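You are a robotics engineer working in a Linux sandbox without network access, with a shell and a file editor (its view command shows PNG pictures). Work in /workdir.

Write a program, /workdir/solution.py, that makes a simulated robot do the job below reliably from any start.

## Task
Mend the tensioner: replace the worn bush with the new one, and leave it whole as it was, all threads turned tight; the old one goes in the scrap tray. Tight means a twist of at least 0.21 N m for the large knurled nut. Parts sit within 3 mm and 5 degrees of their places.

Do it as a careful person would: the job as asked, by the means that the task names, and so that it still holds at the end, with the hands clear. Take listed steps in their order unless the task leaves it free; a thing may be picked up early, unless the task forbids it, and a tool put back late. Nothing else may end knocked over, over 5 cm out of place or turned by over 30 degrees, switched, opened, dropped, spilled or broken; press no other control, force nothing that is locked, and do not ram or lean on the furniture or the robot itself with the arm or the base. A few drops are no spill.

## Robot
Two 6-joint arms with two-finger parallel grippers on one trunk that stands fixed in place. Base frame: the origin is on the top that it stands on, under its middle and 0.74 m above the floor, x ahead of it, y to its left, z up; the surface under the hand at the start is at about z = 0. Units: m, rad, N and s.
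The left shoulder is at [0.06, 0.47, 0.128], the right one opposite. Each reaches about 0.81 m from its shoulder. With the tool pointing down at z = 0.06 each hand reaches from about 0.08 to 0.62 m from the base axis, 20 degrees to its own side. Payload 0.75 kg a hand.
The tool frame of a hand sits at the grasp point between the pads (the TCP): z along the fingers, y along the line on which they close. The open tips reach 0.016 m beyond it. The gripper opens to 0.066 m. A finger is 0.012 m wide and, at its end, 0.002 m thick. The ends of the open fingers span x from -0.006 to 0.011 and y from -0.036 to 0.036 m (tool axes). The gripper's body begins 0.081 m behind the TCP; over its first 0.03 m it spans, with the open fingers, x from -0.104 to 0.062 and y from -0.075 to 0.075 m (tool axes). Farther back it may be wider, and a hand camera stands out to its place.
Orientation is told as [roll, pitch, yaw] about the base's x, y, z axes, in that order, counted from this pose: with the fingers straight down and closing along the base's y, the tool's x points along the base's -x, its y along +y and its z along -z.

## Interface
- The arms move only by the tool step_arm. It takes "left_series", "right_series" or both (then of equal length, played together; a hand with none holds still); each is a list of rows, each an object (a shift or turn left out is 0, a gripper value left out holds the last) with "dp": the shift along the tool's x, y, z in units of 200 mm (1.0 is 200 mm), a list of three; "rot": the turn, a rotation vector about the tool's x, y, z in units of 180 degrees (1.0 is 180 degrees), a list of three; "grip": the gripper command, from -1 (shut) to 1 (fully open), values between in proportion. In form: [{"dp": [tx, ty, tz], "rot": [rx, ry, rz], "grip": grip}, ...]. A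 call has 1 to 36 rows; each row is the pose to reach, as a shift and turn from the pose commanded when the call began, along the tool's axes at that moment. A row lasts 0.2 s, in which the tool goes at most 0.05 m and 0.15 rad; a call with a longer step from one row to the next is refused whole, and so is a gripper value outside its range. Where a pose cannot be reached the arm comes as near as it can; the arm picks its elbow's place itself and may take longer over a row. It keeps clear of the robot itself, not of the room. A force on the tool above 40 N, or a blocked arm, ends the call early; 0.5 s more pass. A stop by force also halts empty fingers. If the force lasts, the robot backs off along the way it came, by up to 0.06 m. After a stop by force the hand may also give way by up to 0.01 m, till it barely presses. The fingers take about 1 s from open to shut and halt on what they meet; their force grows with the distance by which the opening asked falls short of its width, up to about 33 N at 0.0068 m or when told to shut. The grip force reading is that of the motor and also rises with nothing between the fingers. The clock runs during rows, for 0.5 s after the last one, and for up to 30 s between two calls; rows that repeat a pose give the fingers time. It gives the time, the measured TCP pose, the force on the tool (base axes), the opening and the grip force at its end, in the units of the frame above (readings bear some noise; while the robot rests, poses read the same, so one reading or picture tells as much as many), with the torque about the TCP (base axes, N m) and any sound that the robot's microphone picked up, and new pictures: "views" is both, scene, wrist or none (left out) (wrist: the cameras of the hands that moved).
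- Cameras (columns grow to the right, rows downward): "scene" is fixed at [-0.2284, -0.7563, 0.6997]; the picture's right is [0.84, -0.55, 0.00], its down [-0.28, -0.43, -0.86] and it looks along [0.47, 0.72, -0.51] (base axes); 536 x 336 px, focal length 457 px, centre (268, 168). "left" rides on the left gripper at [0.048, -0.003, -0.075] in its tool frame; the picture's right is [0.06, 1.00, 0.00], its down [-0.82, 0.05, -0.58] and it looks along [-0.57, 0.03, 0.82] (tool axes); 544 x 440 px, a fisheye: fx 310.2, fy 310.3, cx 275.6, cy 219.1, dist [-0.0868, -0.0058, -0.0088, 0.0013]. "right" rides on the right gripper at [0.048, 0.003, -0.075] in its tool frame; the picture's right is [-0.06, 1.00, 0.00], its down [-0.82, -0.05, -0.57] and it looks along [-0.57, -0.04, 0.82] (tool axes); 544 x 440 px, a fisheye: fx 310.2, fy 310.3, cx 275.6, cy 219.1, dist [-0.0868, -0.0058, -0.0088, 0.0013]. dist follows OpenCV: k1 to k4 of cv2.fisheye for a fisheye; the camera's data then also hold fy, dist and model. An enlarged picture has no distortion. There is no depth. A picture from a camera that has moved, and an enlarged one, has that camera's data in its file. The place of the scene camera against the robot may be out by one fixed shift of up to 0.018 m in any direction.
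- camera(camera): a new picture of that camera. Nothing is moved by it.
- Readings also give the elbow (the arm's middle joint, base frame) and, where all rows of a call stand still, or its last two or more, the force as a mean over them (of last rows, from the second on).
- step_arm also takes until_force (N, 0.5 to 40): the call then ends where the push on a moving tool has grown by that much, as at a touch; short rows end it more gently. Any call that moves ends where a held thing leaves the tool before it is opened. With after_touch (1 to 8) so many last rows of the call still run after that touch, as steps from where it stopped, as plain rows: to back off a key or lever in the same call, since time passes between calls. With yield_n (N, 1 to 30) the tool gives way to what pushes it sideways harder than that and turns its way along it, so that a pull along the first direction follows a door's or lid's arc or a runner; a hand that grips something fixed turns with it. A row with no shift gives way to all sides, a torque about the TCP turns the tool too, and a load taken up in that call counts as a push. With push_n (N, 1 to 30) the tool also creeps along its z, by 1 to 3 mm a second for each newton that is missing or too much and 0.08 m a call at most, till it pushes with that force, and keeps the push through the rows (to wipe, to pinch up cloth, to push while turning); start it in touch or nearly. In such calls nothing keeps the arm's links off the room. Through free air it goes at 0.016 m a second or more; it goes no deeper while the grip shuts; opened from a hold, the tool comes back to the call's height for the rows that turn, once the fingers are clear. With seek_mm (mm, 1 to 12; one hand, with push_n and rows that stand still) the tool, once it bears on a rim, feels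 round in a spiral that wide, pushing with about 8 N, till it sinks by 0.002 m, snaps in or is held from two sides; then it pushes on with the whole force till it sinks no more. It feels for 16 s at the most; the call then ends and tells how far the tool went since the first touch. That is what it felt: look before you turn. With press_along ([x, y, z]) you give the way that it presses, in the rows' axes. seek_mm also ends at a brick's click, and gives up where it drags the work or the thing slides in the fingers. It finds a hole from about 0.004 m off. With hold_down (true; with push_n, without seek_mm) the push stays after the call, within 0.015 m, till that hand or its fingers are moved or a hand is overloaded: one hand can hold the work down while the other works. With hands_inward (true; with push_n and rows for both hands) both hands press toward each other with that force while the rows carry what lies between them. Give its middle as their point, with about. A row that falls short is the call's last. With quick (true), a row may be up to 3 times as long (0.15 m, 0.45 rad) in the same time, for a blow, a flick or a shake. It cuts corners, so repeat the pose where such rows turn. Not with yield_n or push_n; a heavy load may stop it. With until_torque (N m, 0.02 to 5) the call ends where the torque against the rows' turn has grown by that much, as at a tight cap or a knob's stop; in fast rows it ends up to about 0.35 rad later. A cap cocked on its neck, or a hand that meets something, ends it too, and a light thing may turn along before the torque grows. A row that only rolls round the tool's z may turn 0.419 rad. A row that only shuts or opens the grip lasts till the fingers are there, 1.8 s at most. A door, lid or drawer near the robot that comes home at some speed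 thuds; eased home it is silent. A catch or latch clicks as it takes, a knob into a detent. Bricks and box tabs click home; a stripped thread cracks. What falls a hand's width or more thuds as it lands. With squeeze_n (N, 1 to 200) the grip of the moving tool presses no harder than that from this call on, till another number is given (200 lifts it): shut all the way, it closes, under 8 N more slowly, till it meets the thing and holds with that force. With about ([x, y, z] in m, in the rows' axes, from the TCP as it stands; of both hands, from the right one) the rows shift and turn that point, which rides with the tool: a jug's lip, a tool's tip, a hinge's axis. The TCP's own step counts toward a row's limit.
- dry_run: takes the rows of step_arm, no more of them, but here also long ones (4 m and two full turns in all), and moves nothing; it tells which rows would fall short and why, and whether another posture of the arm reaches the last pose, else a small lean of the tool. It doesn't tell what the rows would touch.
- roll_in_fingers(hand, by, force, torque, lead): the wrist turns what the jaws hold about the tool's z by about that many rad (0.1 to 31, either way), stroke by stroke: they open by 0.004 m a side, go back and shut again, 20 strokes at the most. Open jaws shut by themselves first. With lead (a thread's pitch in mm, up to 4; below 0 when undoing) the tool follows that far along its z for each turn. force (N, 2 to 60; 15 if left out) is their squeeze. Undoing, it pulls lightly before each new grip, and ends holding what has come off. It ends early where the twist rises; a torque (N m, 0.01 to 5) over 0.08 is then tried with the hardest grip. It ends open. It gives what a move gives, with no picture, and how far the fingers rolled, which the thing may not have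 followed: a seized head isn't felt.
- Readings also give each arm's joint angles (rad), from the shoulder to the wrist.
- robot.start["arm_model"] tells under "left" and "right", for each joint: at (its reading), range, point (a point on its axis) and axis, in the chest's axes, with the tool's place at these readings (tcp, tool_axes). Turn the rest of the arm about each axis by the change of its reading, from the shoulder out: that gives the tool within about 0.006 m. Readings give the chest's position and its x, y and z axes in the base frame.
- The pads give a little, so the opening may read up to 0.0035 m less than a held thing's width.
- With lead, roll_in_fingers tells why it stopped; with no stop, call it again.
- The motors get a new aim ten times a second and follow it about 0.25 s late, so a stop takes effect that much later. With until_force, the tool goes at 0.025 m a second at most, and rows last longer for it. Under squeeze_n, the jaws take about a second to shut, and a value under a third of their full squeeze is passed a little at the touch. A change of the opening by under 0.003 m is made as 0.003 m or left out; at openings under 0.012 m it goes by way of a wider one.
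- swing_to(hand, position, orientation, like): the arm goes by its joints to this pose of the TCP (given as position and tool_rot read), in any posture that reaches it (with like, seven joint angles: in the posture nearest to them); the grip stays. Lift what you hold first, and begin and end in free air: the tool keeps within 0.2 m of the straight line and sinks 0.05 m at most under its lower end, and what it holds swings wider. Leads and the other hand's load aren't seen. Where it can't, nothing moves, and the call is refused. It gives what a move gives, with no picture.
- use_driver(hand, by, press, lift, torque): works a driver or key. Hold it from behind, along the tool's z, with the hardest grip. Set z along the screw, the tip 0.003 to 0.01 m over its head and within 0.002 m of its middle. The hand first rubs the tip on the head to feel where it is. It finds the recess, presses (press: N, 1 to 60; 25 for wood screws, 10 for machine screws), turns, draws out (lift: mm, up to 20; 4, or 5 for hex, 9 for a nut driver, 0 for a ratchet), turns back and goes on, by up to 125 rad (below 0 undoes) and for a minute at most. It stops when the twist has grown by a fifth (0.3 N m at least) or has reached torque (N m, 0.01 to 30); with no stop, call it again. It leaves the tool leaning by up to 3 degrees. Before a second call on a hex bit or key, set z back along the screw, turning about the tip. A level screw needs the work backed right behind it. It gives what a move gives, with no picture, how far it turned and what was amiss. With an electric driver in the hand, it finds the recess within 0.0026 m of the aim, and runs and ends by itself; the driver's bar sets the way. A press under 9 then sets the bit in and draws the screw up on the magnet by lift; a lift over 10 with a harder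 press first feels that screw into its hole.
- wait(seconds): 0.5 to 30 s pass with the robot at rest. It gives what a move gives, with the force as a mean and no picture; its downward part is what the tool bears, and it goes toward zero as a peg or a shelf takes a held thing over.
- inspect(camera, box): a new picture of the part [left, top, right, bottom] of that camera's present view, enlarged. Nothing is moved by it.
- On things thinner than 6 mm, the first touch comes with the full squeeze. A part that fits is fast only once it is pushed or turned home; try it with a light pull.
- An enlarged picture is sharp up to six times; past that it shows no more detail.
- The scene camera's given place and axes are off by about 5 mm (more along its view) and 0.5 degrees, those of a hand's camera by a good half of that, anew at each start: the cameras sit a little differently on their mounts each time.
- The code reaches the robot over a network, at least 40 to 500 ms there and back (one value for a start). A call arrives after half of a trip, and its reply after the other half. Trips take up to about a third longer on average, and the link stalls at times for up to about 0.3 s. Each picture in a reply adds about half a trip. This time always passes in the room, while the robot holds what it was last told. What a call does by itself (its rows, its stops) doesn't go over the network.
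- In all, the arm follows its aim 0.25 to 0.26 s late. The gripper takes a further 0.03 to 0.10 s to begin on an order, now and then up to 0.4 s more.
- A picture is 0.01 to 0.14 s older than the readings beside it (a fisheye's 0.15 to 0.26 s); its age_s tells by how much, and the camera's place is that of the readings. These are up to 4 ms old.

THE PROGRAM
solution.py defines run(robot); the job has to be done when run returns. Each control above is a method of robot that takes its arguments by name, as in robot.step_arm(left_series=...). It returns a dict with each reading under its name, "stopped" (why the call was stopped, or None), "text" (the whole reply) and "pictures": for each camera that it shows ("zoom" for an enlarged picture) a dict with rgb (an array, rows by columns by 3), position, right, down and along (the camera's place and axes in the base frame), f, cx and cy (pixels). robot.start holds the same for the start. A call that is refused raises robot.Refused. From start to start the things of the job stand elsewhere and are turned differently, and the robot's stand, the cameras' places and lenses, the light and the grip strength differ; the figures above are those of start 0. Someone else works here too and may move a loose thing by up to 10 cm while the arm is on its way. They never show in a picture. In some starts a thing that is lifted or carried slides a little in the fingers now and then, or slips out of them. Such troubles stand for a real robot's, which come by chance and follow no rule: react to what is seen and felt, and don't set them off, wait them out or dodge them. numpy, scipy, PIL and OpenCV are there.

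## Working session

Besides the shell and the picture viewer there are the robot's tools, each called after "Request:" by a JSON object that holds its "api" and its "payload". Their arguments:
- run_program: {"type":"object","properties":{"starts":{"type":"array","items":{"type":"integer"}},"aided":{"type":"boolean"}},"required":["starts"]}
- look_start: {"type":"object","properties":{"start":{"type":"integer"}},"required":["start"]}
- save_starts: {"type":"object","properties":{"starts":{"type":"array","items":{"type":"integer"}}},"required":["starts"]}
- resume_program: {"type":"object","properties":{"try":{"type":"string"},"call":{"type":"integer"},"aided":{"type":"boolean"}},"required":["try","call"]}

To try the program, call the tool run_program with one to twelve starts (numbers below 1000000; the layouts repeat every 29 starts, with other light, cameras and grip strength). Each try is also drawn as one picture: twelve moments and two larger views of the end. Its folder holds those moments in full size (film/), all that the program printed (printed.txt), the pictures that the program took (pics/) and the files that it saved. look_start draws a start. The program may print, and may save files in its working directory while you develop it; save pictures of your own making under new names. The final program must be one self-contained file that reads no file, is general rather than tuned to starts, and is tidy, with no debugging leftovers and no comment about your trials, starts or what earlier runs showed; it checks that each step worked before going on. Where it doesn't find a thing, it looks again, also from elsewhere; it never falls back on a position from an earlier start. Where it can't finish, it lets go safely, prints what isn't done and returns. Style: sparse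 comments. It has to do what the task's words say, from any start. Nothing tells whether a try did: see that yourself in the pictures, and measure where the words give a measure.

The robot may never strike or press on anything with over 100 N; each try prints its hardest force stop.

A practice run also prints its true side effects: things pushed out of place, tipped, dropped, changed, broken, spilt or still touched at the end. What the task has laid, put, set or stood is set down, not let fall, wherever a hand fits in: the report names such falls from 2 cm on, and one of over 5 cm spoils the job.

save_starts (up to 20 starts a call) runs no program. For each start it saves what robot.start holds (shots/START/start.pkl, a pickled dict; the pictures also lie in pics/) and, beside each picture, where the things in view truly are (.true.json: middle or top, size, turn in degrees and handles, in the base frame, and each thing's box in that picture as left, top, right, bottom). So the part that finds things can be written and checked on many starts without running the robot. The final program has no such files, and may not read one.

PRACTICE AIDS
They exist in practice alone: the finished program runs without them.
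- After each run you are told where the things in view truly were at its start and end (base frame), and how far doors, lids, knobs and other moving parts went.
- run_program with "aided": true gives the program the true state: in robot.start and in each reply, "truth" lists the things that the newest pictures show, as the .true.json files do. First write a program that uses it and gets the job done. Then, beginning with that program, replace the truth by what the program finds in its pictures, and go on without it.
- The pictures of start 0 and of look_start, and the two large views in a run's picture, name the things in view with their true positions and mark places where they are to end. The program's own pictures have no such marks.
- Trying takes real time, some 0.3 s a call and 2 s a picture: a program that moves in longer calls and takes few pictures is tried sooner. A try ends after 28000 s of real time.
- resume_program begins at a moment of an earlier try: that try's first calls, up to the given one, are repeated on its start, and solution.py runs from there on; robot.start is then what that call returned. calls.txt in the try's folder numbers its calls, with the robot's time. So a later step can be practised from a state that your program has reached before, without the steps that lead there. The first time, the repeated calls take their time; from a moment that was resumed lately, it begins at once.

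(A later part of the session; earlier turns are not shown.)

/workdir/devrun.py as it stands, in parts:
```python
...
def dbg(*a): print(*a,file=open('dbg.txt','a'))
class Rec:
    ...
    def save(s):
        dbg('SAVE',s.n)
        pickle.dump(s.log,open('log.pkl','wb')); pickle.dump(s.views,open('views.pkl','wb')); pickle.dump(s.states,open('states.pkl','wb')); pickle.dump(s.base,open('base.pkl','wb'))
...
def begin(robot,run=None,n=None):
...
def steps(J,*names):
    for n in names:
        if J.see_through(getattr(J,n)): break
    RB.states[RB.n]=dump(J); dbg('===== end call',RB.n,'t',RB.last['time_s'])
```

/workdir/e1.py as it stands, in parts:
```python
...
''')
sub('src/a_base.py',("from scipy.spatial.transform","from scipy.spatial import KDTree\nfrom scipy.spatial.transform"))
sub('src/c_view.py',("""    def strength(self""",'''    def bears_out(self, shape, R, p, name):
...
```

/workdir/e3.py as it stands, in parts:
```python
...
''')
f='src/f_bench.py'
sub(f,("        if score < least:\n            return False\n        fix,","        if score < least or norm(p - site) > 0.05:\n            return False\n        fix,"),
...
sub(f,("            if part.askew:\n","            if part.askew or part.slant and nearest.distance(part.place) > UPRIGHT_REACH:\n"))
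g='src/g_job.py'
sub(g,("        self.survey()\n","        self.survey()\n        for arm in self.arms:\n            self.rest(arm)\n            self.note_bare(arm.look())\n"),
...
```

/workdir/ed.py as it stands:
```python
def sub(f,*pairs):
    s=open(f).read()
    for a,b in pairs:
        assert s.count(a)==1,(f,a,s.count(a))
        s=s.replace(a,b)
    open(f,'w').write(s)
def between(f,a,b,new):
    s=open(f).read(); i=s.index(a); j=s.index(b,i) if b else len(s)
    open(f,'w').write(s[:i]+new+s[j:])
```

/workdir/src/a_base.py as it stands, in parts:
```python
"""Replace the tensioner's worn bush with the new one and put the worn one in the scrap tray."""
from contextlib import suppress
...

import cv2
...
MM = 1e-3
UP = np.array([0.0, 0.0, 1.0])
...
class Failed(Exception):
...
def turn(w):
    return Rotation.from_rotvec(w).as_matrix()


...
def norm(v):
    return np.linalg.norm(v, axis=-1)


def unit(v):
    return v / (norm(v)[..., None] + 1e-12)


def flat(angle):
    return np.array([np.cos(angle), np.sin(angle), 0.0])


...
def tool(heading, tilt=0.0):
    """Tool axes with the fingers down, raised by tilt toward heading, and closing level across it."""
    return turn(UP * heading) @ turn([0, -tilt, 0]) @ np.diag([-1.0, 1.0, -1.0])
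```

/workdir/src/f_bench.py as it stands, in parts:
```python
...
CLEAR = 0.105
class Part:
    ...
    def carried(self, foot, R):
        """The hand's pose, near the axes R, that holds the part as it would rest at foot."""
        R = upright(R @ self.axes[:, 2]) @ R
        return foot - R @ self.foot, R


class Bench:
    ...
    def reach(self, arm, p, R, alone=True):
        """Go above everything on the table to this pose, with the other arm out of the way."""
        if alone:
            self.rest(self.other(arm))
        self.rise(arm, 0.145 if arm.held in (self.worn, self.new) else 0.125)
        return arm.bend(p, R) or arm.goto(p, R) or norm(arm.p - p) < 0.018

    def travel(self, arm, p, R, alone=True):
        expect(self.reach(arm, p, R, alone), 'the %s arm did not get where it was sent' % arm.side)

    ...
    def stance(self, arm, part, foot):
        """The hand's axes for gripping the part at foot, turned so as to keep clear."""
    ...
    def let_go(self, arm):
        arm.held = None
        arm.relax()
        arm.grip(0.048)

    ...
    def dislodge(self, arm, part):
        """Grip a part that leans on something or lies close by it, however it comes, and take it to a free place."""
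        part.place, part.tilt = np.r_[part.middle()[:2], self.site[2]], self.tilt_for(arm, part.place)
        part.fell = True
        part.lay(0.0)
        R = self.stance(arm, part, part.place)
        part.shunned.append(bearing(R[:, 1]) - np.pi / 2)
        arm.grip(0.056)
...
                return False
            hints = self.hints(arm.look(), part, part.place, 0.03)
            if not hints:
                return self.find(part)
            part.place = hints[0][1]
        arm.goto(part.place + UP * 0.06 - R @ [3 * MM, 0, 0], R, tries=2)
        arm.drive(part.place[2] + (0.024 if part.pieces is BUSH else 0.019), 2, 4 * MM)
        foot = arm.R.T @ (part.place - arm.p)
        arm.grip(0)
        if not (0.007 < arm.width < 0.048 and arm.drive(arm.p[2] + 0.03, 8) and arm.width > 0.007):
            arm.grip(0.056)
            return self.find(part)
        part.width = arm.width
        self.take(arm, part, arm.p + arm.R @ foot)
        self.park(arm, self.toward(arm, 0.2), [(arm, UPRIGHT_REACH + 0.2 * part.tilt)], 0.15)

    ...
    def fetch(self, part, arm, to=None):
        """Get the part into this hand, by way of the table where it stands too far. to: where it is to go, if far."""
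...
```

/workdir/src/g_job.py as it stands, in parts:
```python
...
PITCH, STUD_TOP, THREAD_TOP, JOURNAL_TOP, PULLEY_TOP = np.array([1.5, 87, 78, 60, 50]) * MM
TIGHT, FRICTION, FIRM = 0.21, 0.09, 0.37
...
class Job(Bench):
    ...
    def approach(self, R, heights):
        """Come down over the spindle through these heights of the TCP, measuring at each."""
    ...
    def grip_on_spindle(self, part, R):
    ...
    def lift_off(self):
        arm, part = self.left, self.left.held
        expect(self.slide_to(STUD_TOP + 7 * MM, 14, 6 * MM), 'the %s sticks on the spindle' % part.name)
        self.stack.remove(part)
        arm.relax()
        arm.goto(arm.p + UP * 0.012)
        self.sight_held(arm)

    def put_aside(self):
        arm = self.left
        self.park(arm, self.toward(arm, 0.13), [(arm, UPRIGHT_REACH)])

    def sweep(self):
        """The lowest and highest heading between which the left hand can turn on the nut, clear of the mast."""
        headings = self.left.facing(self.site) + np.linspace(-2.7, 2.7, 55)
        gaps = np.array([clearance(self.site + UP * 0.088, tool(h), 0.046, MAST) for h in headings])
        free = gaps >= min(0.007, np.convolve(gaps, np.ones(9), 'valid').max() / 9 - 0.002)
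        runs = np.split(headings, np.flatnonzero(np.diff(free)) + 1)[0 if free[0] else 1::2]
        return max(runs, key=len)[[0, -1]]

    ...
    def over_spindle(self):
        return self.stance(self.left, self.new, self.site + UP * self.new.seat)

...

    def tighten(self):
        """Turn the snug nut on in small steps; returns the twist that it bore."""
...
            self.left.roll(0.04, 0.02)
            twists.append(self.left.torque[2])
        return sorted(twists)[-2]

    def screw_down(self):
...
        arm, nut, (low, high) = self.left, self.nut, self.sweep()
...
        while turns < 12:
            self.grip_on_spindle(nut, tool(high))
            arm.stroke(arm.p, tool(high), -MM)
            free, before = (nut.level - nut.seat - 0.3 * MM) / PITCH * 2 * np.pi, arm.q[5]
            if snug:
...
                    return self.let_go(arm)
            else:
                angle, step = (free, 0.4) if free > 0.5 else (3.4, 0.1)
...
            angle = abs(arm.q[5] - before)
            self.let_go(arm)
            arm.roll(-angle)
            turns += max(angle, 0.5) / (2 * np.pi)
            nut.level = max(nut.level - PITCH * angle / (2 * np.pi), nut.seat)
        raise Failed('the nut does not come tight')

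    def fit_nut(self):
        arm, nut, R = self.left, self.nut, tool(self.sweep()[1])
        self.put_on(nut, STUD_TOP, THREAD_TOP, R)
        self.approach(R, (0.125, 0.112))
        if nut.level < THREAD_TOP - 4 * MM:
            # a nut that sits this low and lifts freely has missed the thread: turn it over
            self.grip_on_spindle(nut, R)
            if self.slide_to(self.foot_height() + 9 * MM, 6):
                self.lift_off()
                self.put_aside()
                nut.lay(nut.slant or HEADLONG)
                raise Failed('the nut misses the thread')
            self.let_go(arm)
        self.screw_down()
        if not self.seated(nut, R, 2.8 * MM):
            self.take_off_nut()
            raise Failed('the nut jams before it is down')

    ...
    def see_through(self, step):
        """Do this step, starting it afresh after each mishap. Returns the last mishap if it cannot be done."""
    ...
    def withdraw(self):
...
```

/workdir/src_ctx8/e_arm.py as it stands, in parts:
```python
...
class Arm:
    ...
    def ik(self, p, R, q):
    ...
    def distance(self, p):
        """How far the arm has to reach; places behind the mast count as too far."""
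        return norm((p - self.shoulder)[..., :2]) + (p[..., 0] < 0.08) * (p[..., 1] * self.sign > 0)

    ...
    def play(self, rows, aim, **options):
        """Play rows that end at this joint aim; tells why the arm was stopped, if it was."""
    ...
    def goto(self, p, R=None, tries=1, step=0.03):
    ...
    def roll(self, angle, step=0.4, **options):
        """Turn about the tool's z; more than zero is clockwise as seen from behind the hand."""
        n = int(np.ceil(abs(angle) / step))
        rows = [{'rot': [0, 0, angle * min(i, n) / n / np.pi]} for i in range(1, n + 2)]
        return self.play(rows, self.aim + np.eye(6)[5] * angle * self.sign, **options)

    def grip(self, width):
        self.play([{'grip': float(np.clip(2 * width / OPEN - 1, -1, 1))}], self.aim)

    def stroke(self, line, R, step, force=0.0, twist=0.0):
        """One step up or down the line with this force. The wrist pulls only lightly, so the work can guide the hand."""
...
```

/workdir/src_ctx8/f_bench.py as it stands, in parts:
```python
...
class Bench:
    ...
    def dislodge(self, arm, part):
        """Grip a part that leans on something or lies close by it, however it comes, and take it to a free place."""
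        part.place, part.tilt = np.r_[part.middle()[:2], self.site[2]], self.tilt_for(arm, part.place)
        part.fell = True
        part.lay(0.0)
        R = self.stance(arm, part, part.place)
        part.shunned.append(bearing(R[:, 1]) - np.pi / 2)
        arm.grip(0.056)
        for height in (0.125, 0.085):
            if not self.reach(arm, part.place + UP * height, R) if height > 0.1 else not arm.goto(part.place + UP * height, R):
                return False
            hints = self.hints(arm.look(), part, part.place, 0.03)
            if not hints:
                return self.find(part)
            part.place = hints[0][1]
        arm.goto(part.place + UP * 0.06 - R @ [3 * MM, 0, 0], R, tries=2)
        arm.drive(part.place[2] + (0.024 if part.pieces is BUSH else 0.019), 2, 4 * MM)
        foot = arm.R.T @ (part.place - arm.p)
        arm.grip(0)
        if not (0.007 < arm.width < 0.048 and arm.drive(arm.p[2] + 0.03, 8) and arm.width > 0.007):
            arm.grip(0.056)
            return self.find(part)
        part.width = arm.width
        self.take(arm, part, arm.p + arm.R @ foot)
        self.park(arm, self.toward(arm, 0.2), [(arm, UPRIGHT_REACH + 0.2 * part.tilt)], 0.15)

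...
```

```bash
cd /workdir; python3 - <<'E'
from ed import *
between('src/g_job.py','    def tighten(self):','    def fit_nut(self):','''    def tighten(self):
        """Turn the snug nut on in small steps; returns the twist that it bore."""
        twists = [0.0, 0.0]
        while len(twists) < 16 and sorted(twists)[-2] < FIRM:
            self.left.roll(0.04, 0.02)
            twists.append(self.left.torque[2])
        return sorted(twists)[-2]

    def screw_down(self):
        """Run the nut down fast, bring it up snug slowly, and tighten it with fresh grips."""
        arm, nut, (low, high) = self.left, self.nut, self.sweep()
        snug, turns, tight = False, 0.0, 0
        while turns < 12:
            self.grip_on_spindle(nut, tool(high))
            arm.stroke(arm.p, tool(high), -MM)
            free, before = (nut.level - nut.seat - 0.3 * MM) / PITCH * 2 * np.pi, arm.q[5]
            if snug:
                twist = self.tighten()
                snug, tight = twist > TIGHT, tight + (twist > TIGHT + FRICTION)
                if twist >= FIRM or tight == 3:
                    return self.let_go(arm)
            else:
                angle, step = (free, 0.4) if free > 0.5 else (3.4, 0.1)
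                snug = arm.roll(min(angle, high - low), step, until_torque=0.15)
            angle = abs(arm.q[5] - before)
            self.let_go(arm)
            arm.roll(-angle)
            turns += max(angle, 0.5) / (2 * np.pi)
            nut.level = max(nut.level - PITCH * angle / (2 * np.pi), nut.seat)
        raise Failed('the nut does not come tight')

''')
sub('src/f_bench.py',('''        for height in (0.125, 0.085):
            if not self.reach(arm, part.place + UP * height, R) if height > 0.1 else not arm.goto(part.place + UP * height, R):
                return False
''','''        for go, height in ((partial(self.reach, arm), 0.125), (arm.goto, 0.085)):
            if not go(part.place + UP * height, R):
                return False
'''))
sub('src/a_base.py',('from contextlib import suppress\n','from contextlib import suppress\nfrom functools import partial\n'))
E
cat > exp_rec.py <<'E'
import traceback
RNG=np.random.default_rng()
def toss(J,P):
    A=J.left
    J.fetch(P,A); a=A.p+A.R@P.foot; R=J.over_spindle()
    while True:
        d=RNG.uniform(0.025,0.09); u=unit((a-J.site)*[1,1,0]); u=turn(UP*RNG.normal()*0.5)@u; spot=J.site+u*d
        if norm(spot[:2])>0.09 and A.distance(spot)<0.53: break
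    J.travel(A,*P.carried(spot+UP*CLEAR,J.stance(A,P,spot)))
    v=A.R.T@flat(RNG.uniform(0,7))*RNG.uniform(0,0.1)
    A.held=None; A.play([{'dp':(v*k).tolist(),'grip':0.25} for k in (1,2,2)],A.ik(A.p+A.R@v*0.4,A.R,A.aim)); A.held=P
    dbg('## DROP',P.name,'at',(A.p+A.R@P.foot-J.site)*1e3,'call',RB.n)
    try: A.grip(0)
    except Failed: pass
def run(robot):
  J=begin(robot)
  try:
    steps(J,'look_round','take_off_nut','take_off_collar')
    for P in (J.new,J.nut,J.new,J.collar,J.new,J.new):
        def step_toss(): toss(J,P)
        def step_back():
            if P in J.stack: J.approach(J.over_spindle(),(0.15,0.125)); J.grip_on_spindle(P,J.over_spindle()); J.lift_off()
            else: J.fetch(P,J.left)
            J.put_aside()
        m=J.see_through(step_toss) or J.see_through(step_back)
        dbg('## RESULT',P.name,m,RB.last['time_s'])
        if m: print('gave up',P.name,m); break
    J.withdraw()
  except Exception as e: dbg(traceback.format_exc()); print(repr(e))
  finally: RB.save()
E
sed -i "s/_Fi(s,m); dbg('## FAILED',RB.n,m); print('#',RB.n,m)/_Fi(s,m); dbg('## FAILED',RB.n,m)/" devrun.py; ./mk.sh exp_rec.py
```

```text
(no output)
```

Request:
{"api": "run_program", "payload": {"starts": [2059,2062,2065,2070,2073,2079,2080,2085]}}

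```text
start 2059: the program ran to its end; ended at 1864 s after 1234 calls; force stops 0; side effects: jockey nut on the floor; jockey worn was dropped, not set down; picture: runs/049_start2059/film.png
truly, at the start (base frame, m): jockey pulley middle [0.16, 0.09, 0.037], turned -90.0 degrees; new bush middle [0.075, 0.152, 0.017], turned -11.0 degrees; steel end collar middle [0.16, 0.09, 0.065], turned -90.0 degrees; large knurled nut middle [0.16, 0.09, 0.077], turned -90.0 degrees; worn bush middle [0.16, 0.09, 0.043], turned -90.0 degrees; scrap tray top [0.139, -0.085, 0.004], turned -115.0 degrees; bronze billet middle [0.56, -0.41, 0.031], turned -90.0 degrees; leaflet middle [0.462, 0.148, 0.133], turned -77.0 degrees; axle grease tin middle [0.55, 0.56, 0.035], turned -5.0 degrees
truly, at the end (base frame, m): jockey pulley middle [0.094, 0.157, 0.013], turned -106.0 degrees; new bush middle [0.238, 0.34, 0.017], turned 140.0 degrees; steel end collar middle [0.055, 0.244, 0.005], turned -111.0 degrees; worn bush middle [0.094, 0.157, 0.019], turned -106.0 degrees; scrap tray top [0.139, -0.085, 0.004], turned -115.0 degrees; leaflet middle [0.462, 0.148, 0.133], turned -77.0 degrees; scrap tray middle [0.139, -0.085, 0.015], turned -115.0 degrees; bronze billet middle [0.56, -0.41, 0.031], turned -90.0 degrees
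gave up nut could not pick up the nut

start 2062: the program ran to its end; ended at 399 s after 308 calls; force stops 10, the hardest at 70 N; side effects: none; picture: runs/049_start2062/film.png
truly, at the start (base frame, m): jockey pulley middle [0.11, 0.04, 0.037], turned -90.0 degrees; new bush middle [0.057, -0.079, 0.017], turned -170.0 degrees; steel end collar middle [0.11, 0.04, 0.065], turned -90.0 degrees; large knurled nut middle [0.11, 0.04, 0.077], turned -90.0 degrees; worn bush middle [0.11, 0.04, 0.043], turned -90.0 degrees; scrap tray top [0.177, -0.247, 0.004], turned -55.0 degrees; leaflet middle [0.432, -0.054, 0.133], turned -78.0 degrees; scrap tray middle [0.177, -0.247, 0.015], turned -55.0 degrees; bronze billet middle [0.51, -0.46, 0.031], turned -90.0 degrees
truly, at the end (base frame, m): jockey pulley middle [0.443, 0.261, 0.013], turned 22.0 degrees; new bush middle [0.171, 0.051, 0.014], turned 106.0 degrees; steel end collar middle [0.171, 0.146, 0.005], turned -89.0 degrees; large knurled nut middle [0.093, 0.169, 0.007], turned 117.0 degrees; worn bush middle [0.443, 0.261, 0.019], turned 21.0 degrees; scrap tray top [0.177, -0.247, 0.004], turned -55.0 degrees; scrap tray middle [0.177, -0.247, 0.015], turned -55.0 degrees; bronze billet middle [0.51, -0.46, 0.031], turned -90.0 degrees; leaflet middle [0.482, -0.061, 0.133], turned -90.0 degrees; axle grease tin middle [0.5, 0.51, 0.035], turned -5.0 degrees
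gave up new bush the left arm did not get where it was sent

start 2065: the program ran to its end; ended at 654 s after 572 calls; force stops 0; side effects: none; picture: runs/049_start2065/film.png
truly, at the start (base frame, m): jockey pulley middle [0.21, 0.04, 0.037], turned -90.0 degrees; new bush middle [0.152, -0.078, 0.017], turned -100.0 degrees; steel end collar middle [0.21, 0.04, 0.065], turned -90.0 degrees; large knurled nut middle [0.21, 0.04, 0.077], turned -90.0 degrees; worn bush middle [0.21, 0.04, 0.043], turned -90.0 degrees; scrap tray top [0.352, -0.051, 0.004], turned -100.0 degrees; scrap tray middle [0.352, -0.051, 0.015], turned -100.0 degrees; leaflet middle [0.549, 0.035, 0.133], turned -89.0 degrees
truly, at the end (base frame, m): 
gave up new bush lost the way to the tensioner

start 2070: the program ran to its end; ended at 792 s after 574 calls; force stops 5, the hardest at 51 N; side effects: none; picture: runs/049_start2070/film.png
truly, at the start (base frame, m): jockey pulley middle [0.11, -0.01, 0.037], turned -90.0 degrees; new bush middle [0.059, -0.097, 0.017], turned 48.0 degrees; steel end collar middle [0.11, -0.01, 0.065], turned -90.0 degrees; large knurled nut middle [0.11, -0.01, 0.077], turned -90.0 degrees; worn bush middle [0.11, -0.01, 0.043], turned -90.0 degrees; scrap tray top [0.01, -0.254, 0.004], turned -75.0 degrees; axle grease tin middle [0.5, 0.46, 0.035], turned -5.0 degrees; bronze billet middle [0.51, -0.51, 0.031], turned -90.0 degrees; scrap tray middle [0.01, -0.254, 0.015], turned -75.0 degrees
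truly, at the end (base frame, m): jockey pulley middle [0.475, 0.16, 0.013], turned 9.0 degrees; new bush middle [0.016, 0.168, 0.014], turned -164.0 degrees; steel end collar middle [0.063, 0.198, 0.005], turned -93.0 degrees; large knurled nut middle [0.096, 0.112, 0.007], turned 78.0 degrees; worn bush middle [0.475, 0.16, 0.019], turned 9.0 degrees; scrap tray top [0.01, -0.254, 0.004], turned -75.0 degrees; leaflet middle [0.328, -0.121, 0.133], turned -86.0 degrees; axle grease tin middle [0.5, 0.46, 0.035], turned -5.0 degrees; bronze billet middle [0.51, -0.51, 0.031], turned -90.0 degrees; scrap tray middle [0.01, -0.254, 0.015], turned -75.0 degrees
gave up new bush the left arm did not get where it was sent

start 2073: the program ran to its end; ended at 641 s after 650 calls; force stops 0; side effects: jockey worn was dropped, not set down; picture: runs/049_start2073/film.png
truly, at the start (base frame, m): jockey pulley middle [0.26, 0.09, 0.037], turned -90.0 degrees; new bush middle [0.161, 0.098, 0.017], turned 56.0 degrees; steel end collar middle [0.26, 0.09, 0.065], turned -90.0 degrees; large knurled nut middle [0.26, 0.09, 0.077], turned -90.0 degrees; worn bush middle [0.26, 0.09, 0.043], turned -90.0 degrees; scrap tray top [0.233, -0.179, 0.004], turned -55.0 degrees; leaflet middle [0.518, 0.124, 0.133], turned -78.0 degrees; scrap tray middle [0.233, -0.179, 0.015], turned -55.0 degrees
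truly, at the end (base frame, m): jockey pulley middle [0.365, 0.113, 0.013], turned 148.0 degrees; new bush middle [-0.005, 0.061, 0.014], turned -123.0 degrees; steel end collar middle [0.124, 0.229, 0.005], turned -104.0 degrees; large knurled nut middle [0.203, 0.205, 0.007], turned 121.0 degrees; worn bush middle [0.365, 0.113, 0.019], turned 148.0 degrees; scrap tray top [0.233, -0.179, 0.004], turned -55.0 degrees; scrap tray middle [0.233, -0.179, 0.015], turned -55.0 degrees; leaflet middle [0.518, 0.124, 0.133], turned -78.0 degrees
gave up new bush could not pick up the new bush

start 2079: the program ran to its end; ended at 1122 s after 873 calls; force stops 0; side effects: none; picture: runs/049_start2079/film.png
truly, at the start (base frame, m): jockey pulley middle [0.16, 0.09, 0.037], turned -90.0 degrees; new bush middle [0.275, 0.074, 0.017], turned 26.0 degrees; steel end collar middle [0.16, 0.09, 0.065], turned -90.0 degrees; large knurled nut middle [0.16, 0.09, 0.077], turned -90.0 degrees; worn bush middle [0.16, 0.09, 0.043], turned -90.0 degrees; scrap tray top [0.168, -0.119, 0.004], turned -93.0 degrees; leaflet middle [0.426, 0.081, 0.133], turned -86.0 degrees; scrap tray middle [0.168, -0.119, 0.015], turned -93.0 degrees
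truly, at the end (base frame, m):

start 2080: the program ran to its end; ended at 695 s after 502 calls; force stops 0; side effects: none; picture: runs/049_start2080/film.png
truly, at the start (base frame, m): jockey pulley middle [0.26, 0.04, 0.037], turned -90.0 degrees; new bush middle [0.373, -0.011, 0.017], turned 19.0 degrees; steel end collar middle [0.26, 0.04, 0.065], turned -90.0 degrees; large knurled nut middle [0.26, 0.04, 0.077], turned -90.0 degrees; worn bush middle [0.26, 0.04, 0.043], turned -90.0 degrees; scrap tray top [0.223, -0.259, 0.004], turned -53.0 degrees; scrap tray middle [0.223, -0.259, 0.015], turned -53.0 degrees; leaflet middle [0.556, -0.049, 0.133], turned -104.0 degrees
truly, at the end (base frame, m): jockey pulley middle [0.127, 0.129, 0.013], turned -106.0 degrees; new bush middle [0.067, 0.186, 0.014], turned -96.0 degrees; steel end collar middle [0.283, 0.183, 0.005], turned -90.0 degrees; large knurled nut middle [0.201, 0.159, 0.007], turned 116.0 degrees; worn bush middle [0.127, 0.129, 0.019], turned -106.0 degrees; scrap tray top [0.223, -0.259, 0.004], turned -53.0 degrees; scrap tray middle [0.223, -0.259, 0.015], turned -53.0 degrees; leaflet middle [0.556, -0.049, 0.133], turned -104.0 degrees
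gave up new bush no free place for the new bush

start 2085: the program ran to its end; ended at 365 s after 274 calls; force stops 10, the hardest at 65 N; side effects: jockey worn was dropped, not set down; picture: runs/049_start2085/film.png
truly, at the start (base frame, m): jockey pulley middle [0.16, 0.09, 0.037], turned -90.0 degrees; new bush middle [0.3, 0.106, 0.017], turned -79.0 degrees; steel end collar middle [0.16, 0.09, 0.065], turned -90.0 degrees; large knurled nut middle [0.16, 0.09, 0.077], turned -90.0 degrees; worn bush middle [0.16, 0.09, 0.043], turned -90.0 degrees; scrap tray top [0.279, -0.08, 0.004], turned 49.0 degrees; scrap tray middle [0.279, -0.08, 0.015], turned 49.0 degrees; leaflet middle [0.503, 0.048, 0.133], turned -87.0 degrees; axle grease tin middle [0.55, 0.56, 0.035], turned -5.0 degrees
truly, at the end (base frame, m): jockey pulley middle [0.464, 0.253, 0.013], turned 12.0 degrees; new bush middle [0.216, 0.067, 0.014], turned -95.0 degrees; steel end collar middle [0.192, 0.266, 0.005], turned -71.0 degrees; large knurled nut middle [0.124, 0.213, 0.007], turned 117.0 degrees; worn bush middle [0.464, 0.253, 0.019], turned 12.0 degrees; scrap tray top [0.279, -0.08, 0.004], turned 49.0 degrees; scrap tray middle [0.279, -0.08, 0.015], turned 49.0 degrees; bronze billet middle [0.56, -0.41, 0.031], turned -90.0 degrees; axle grease tin middle [0.55, 0.56, 0.035], turned -5.0 degrees
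gave up new bush the left arm did not get where it was sent
```

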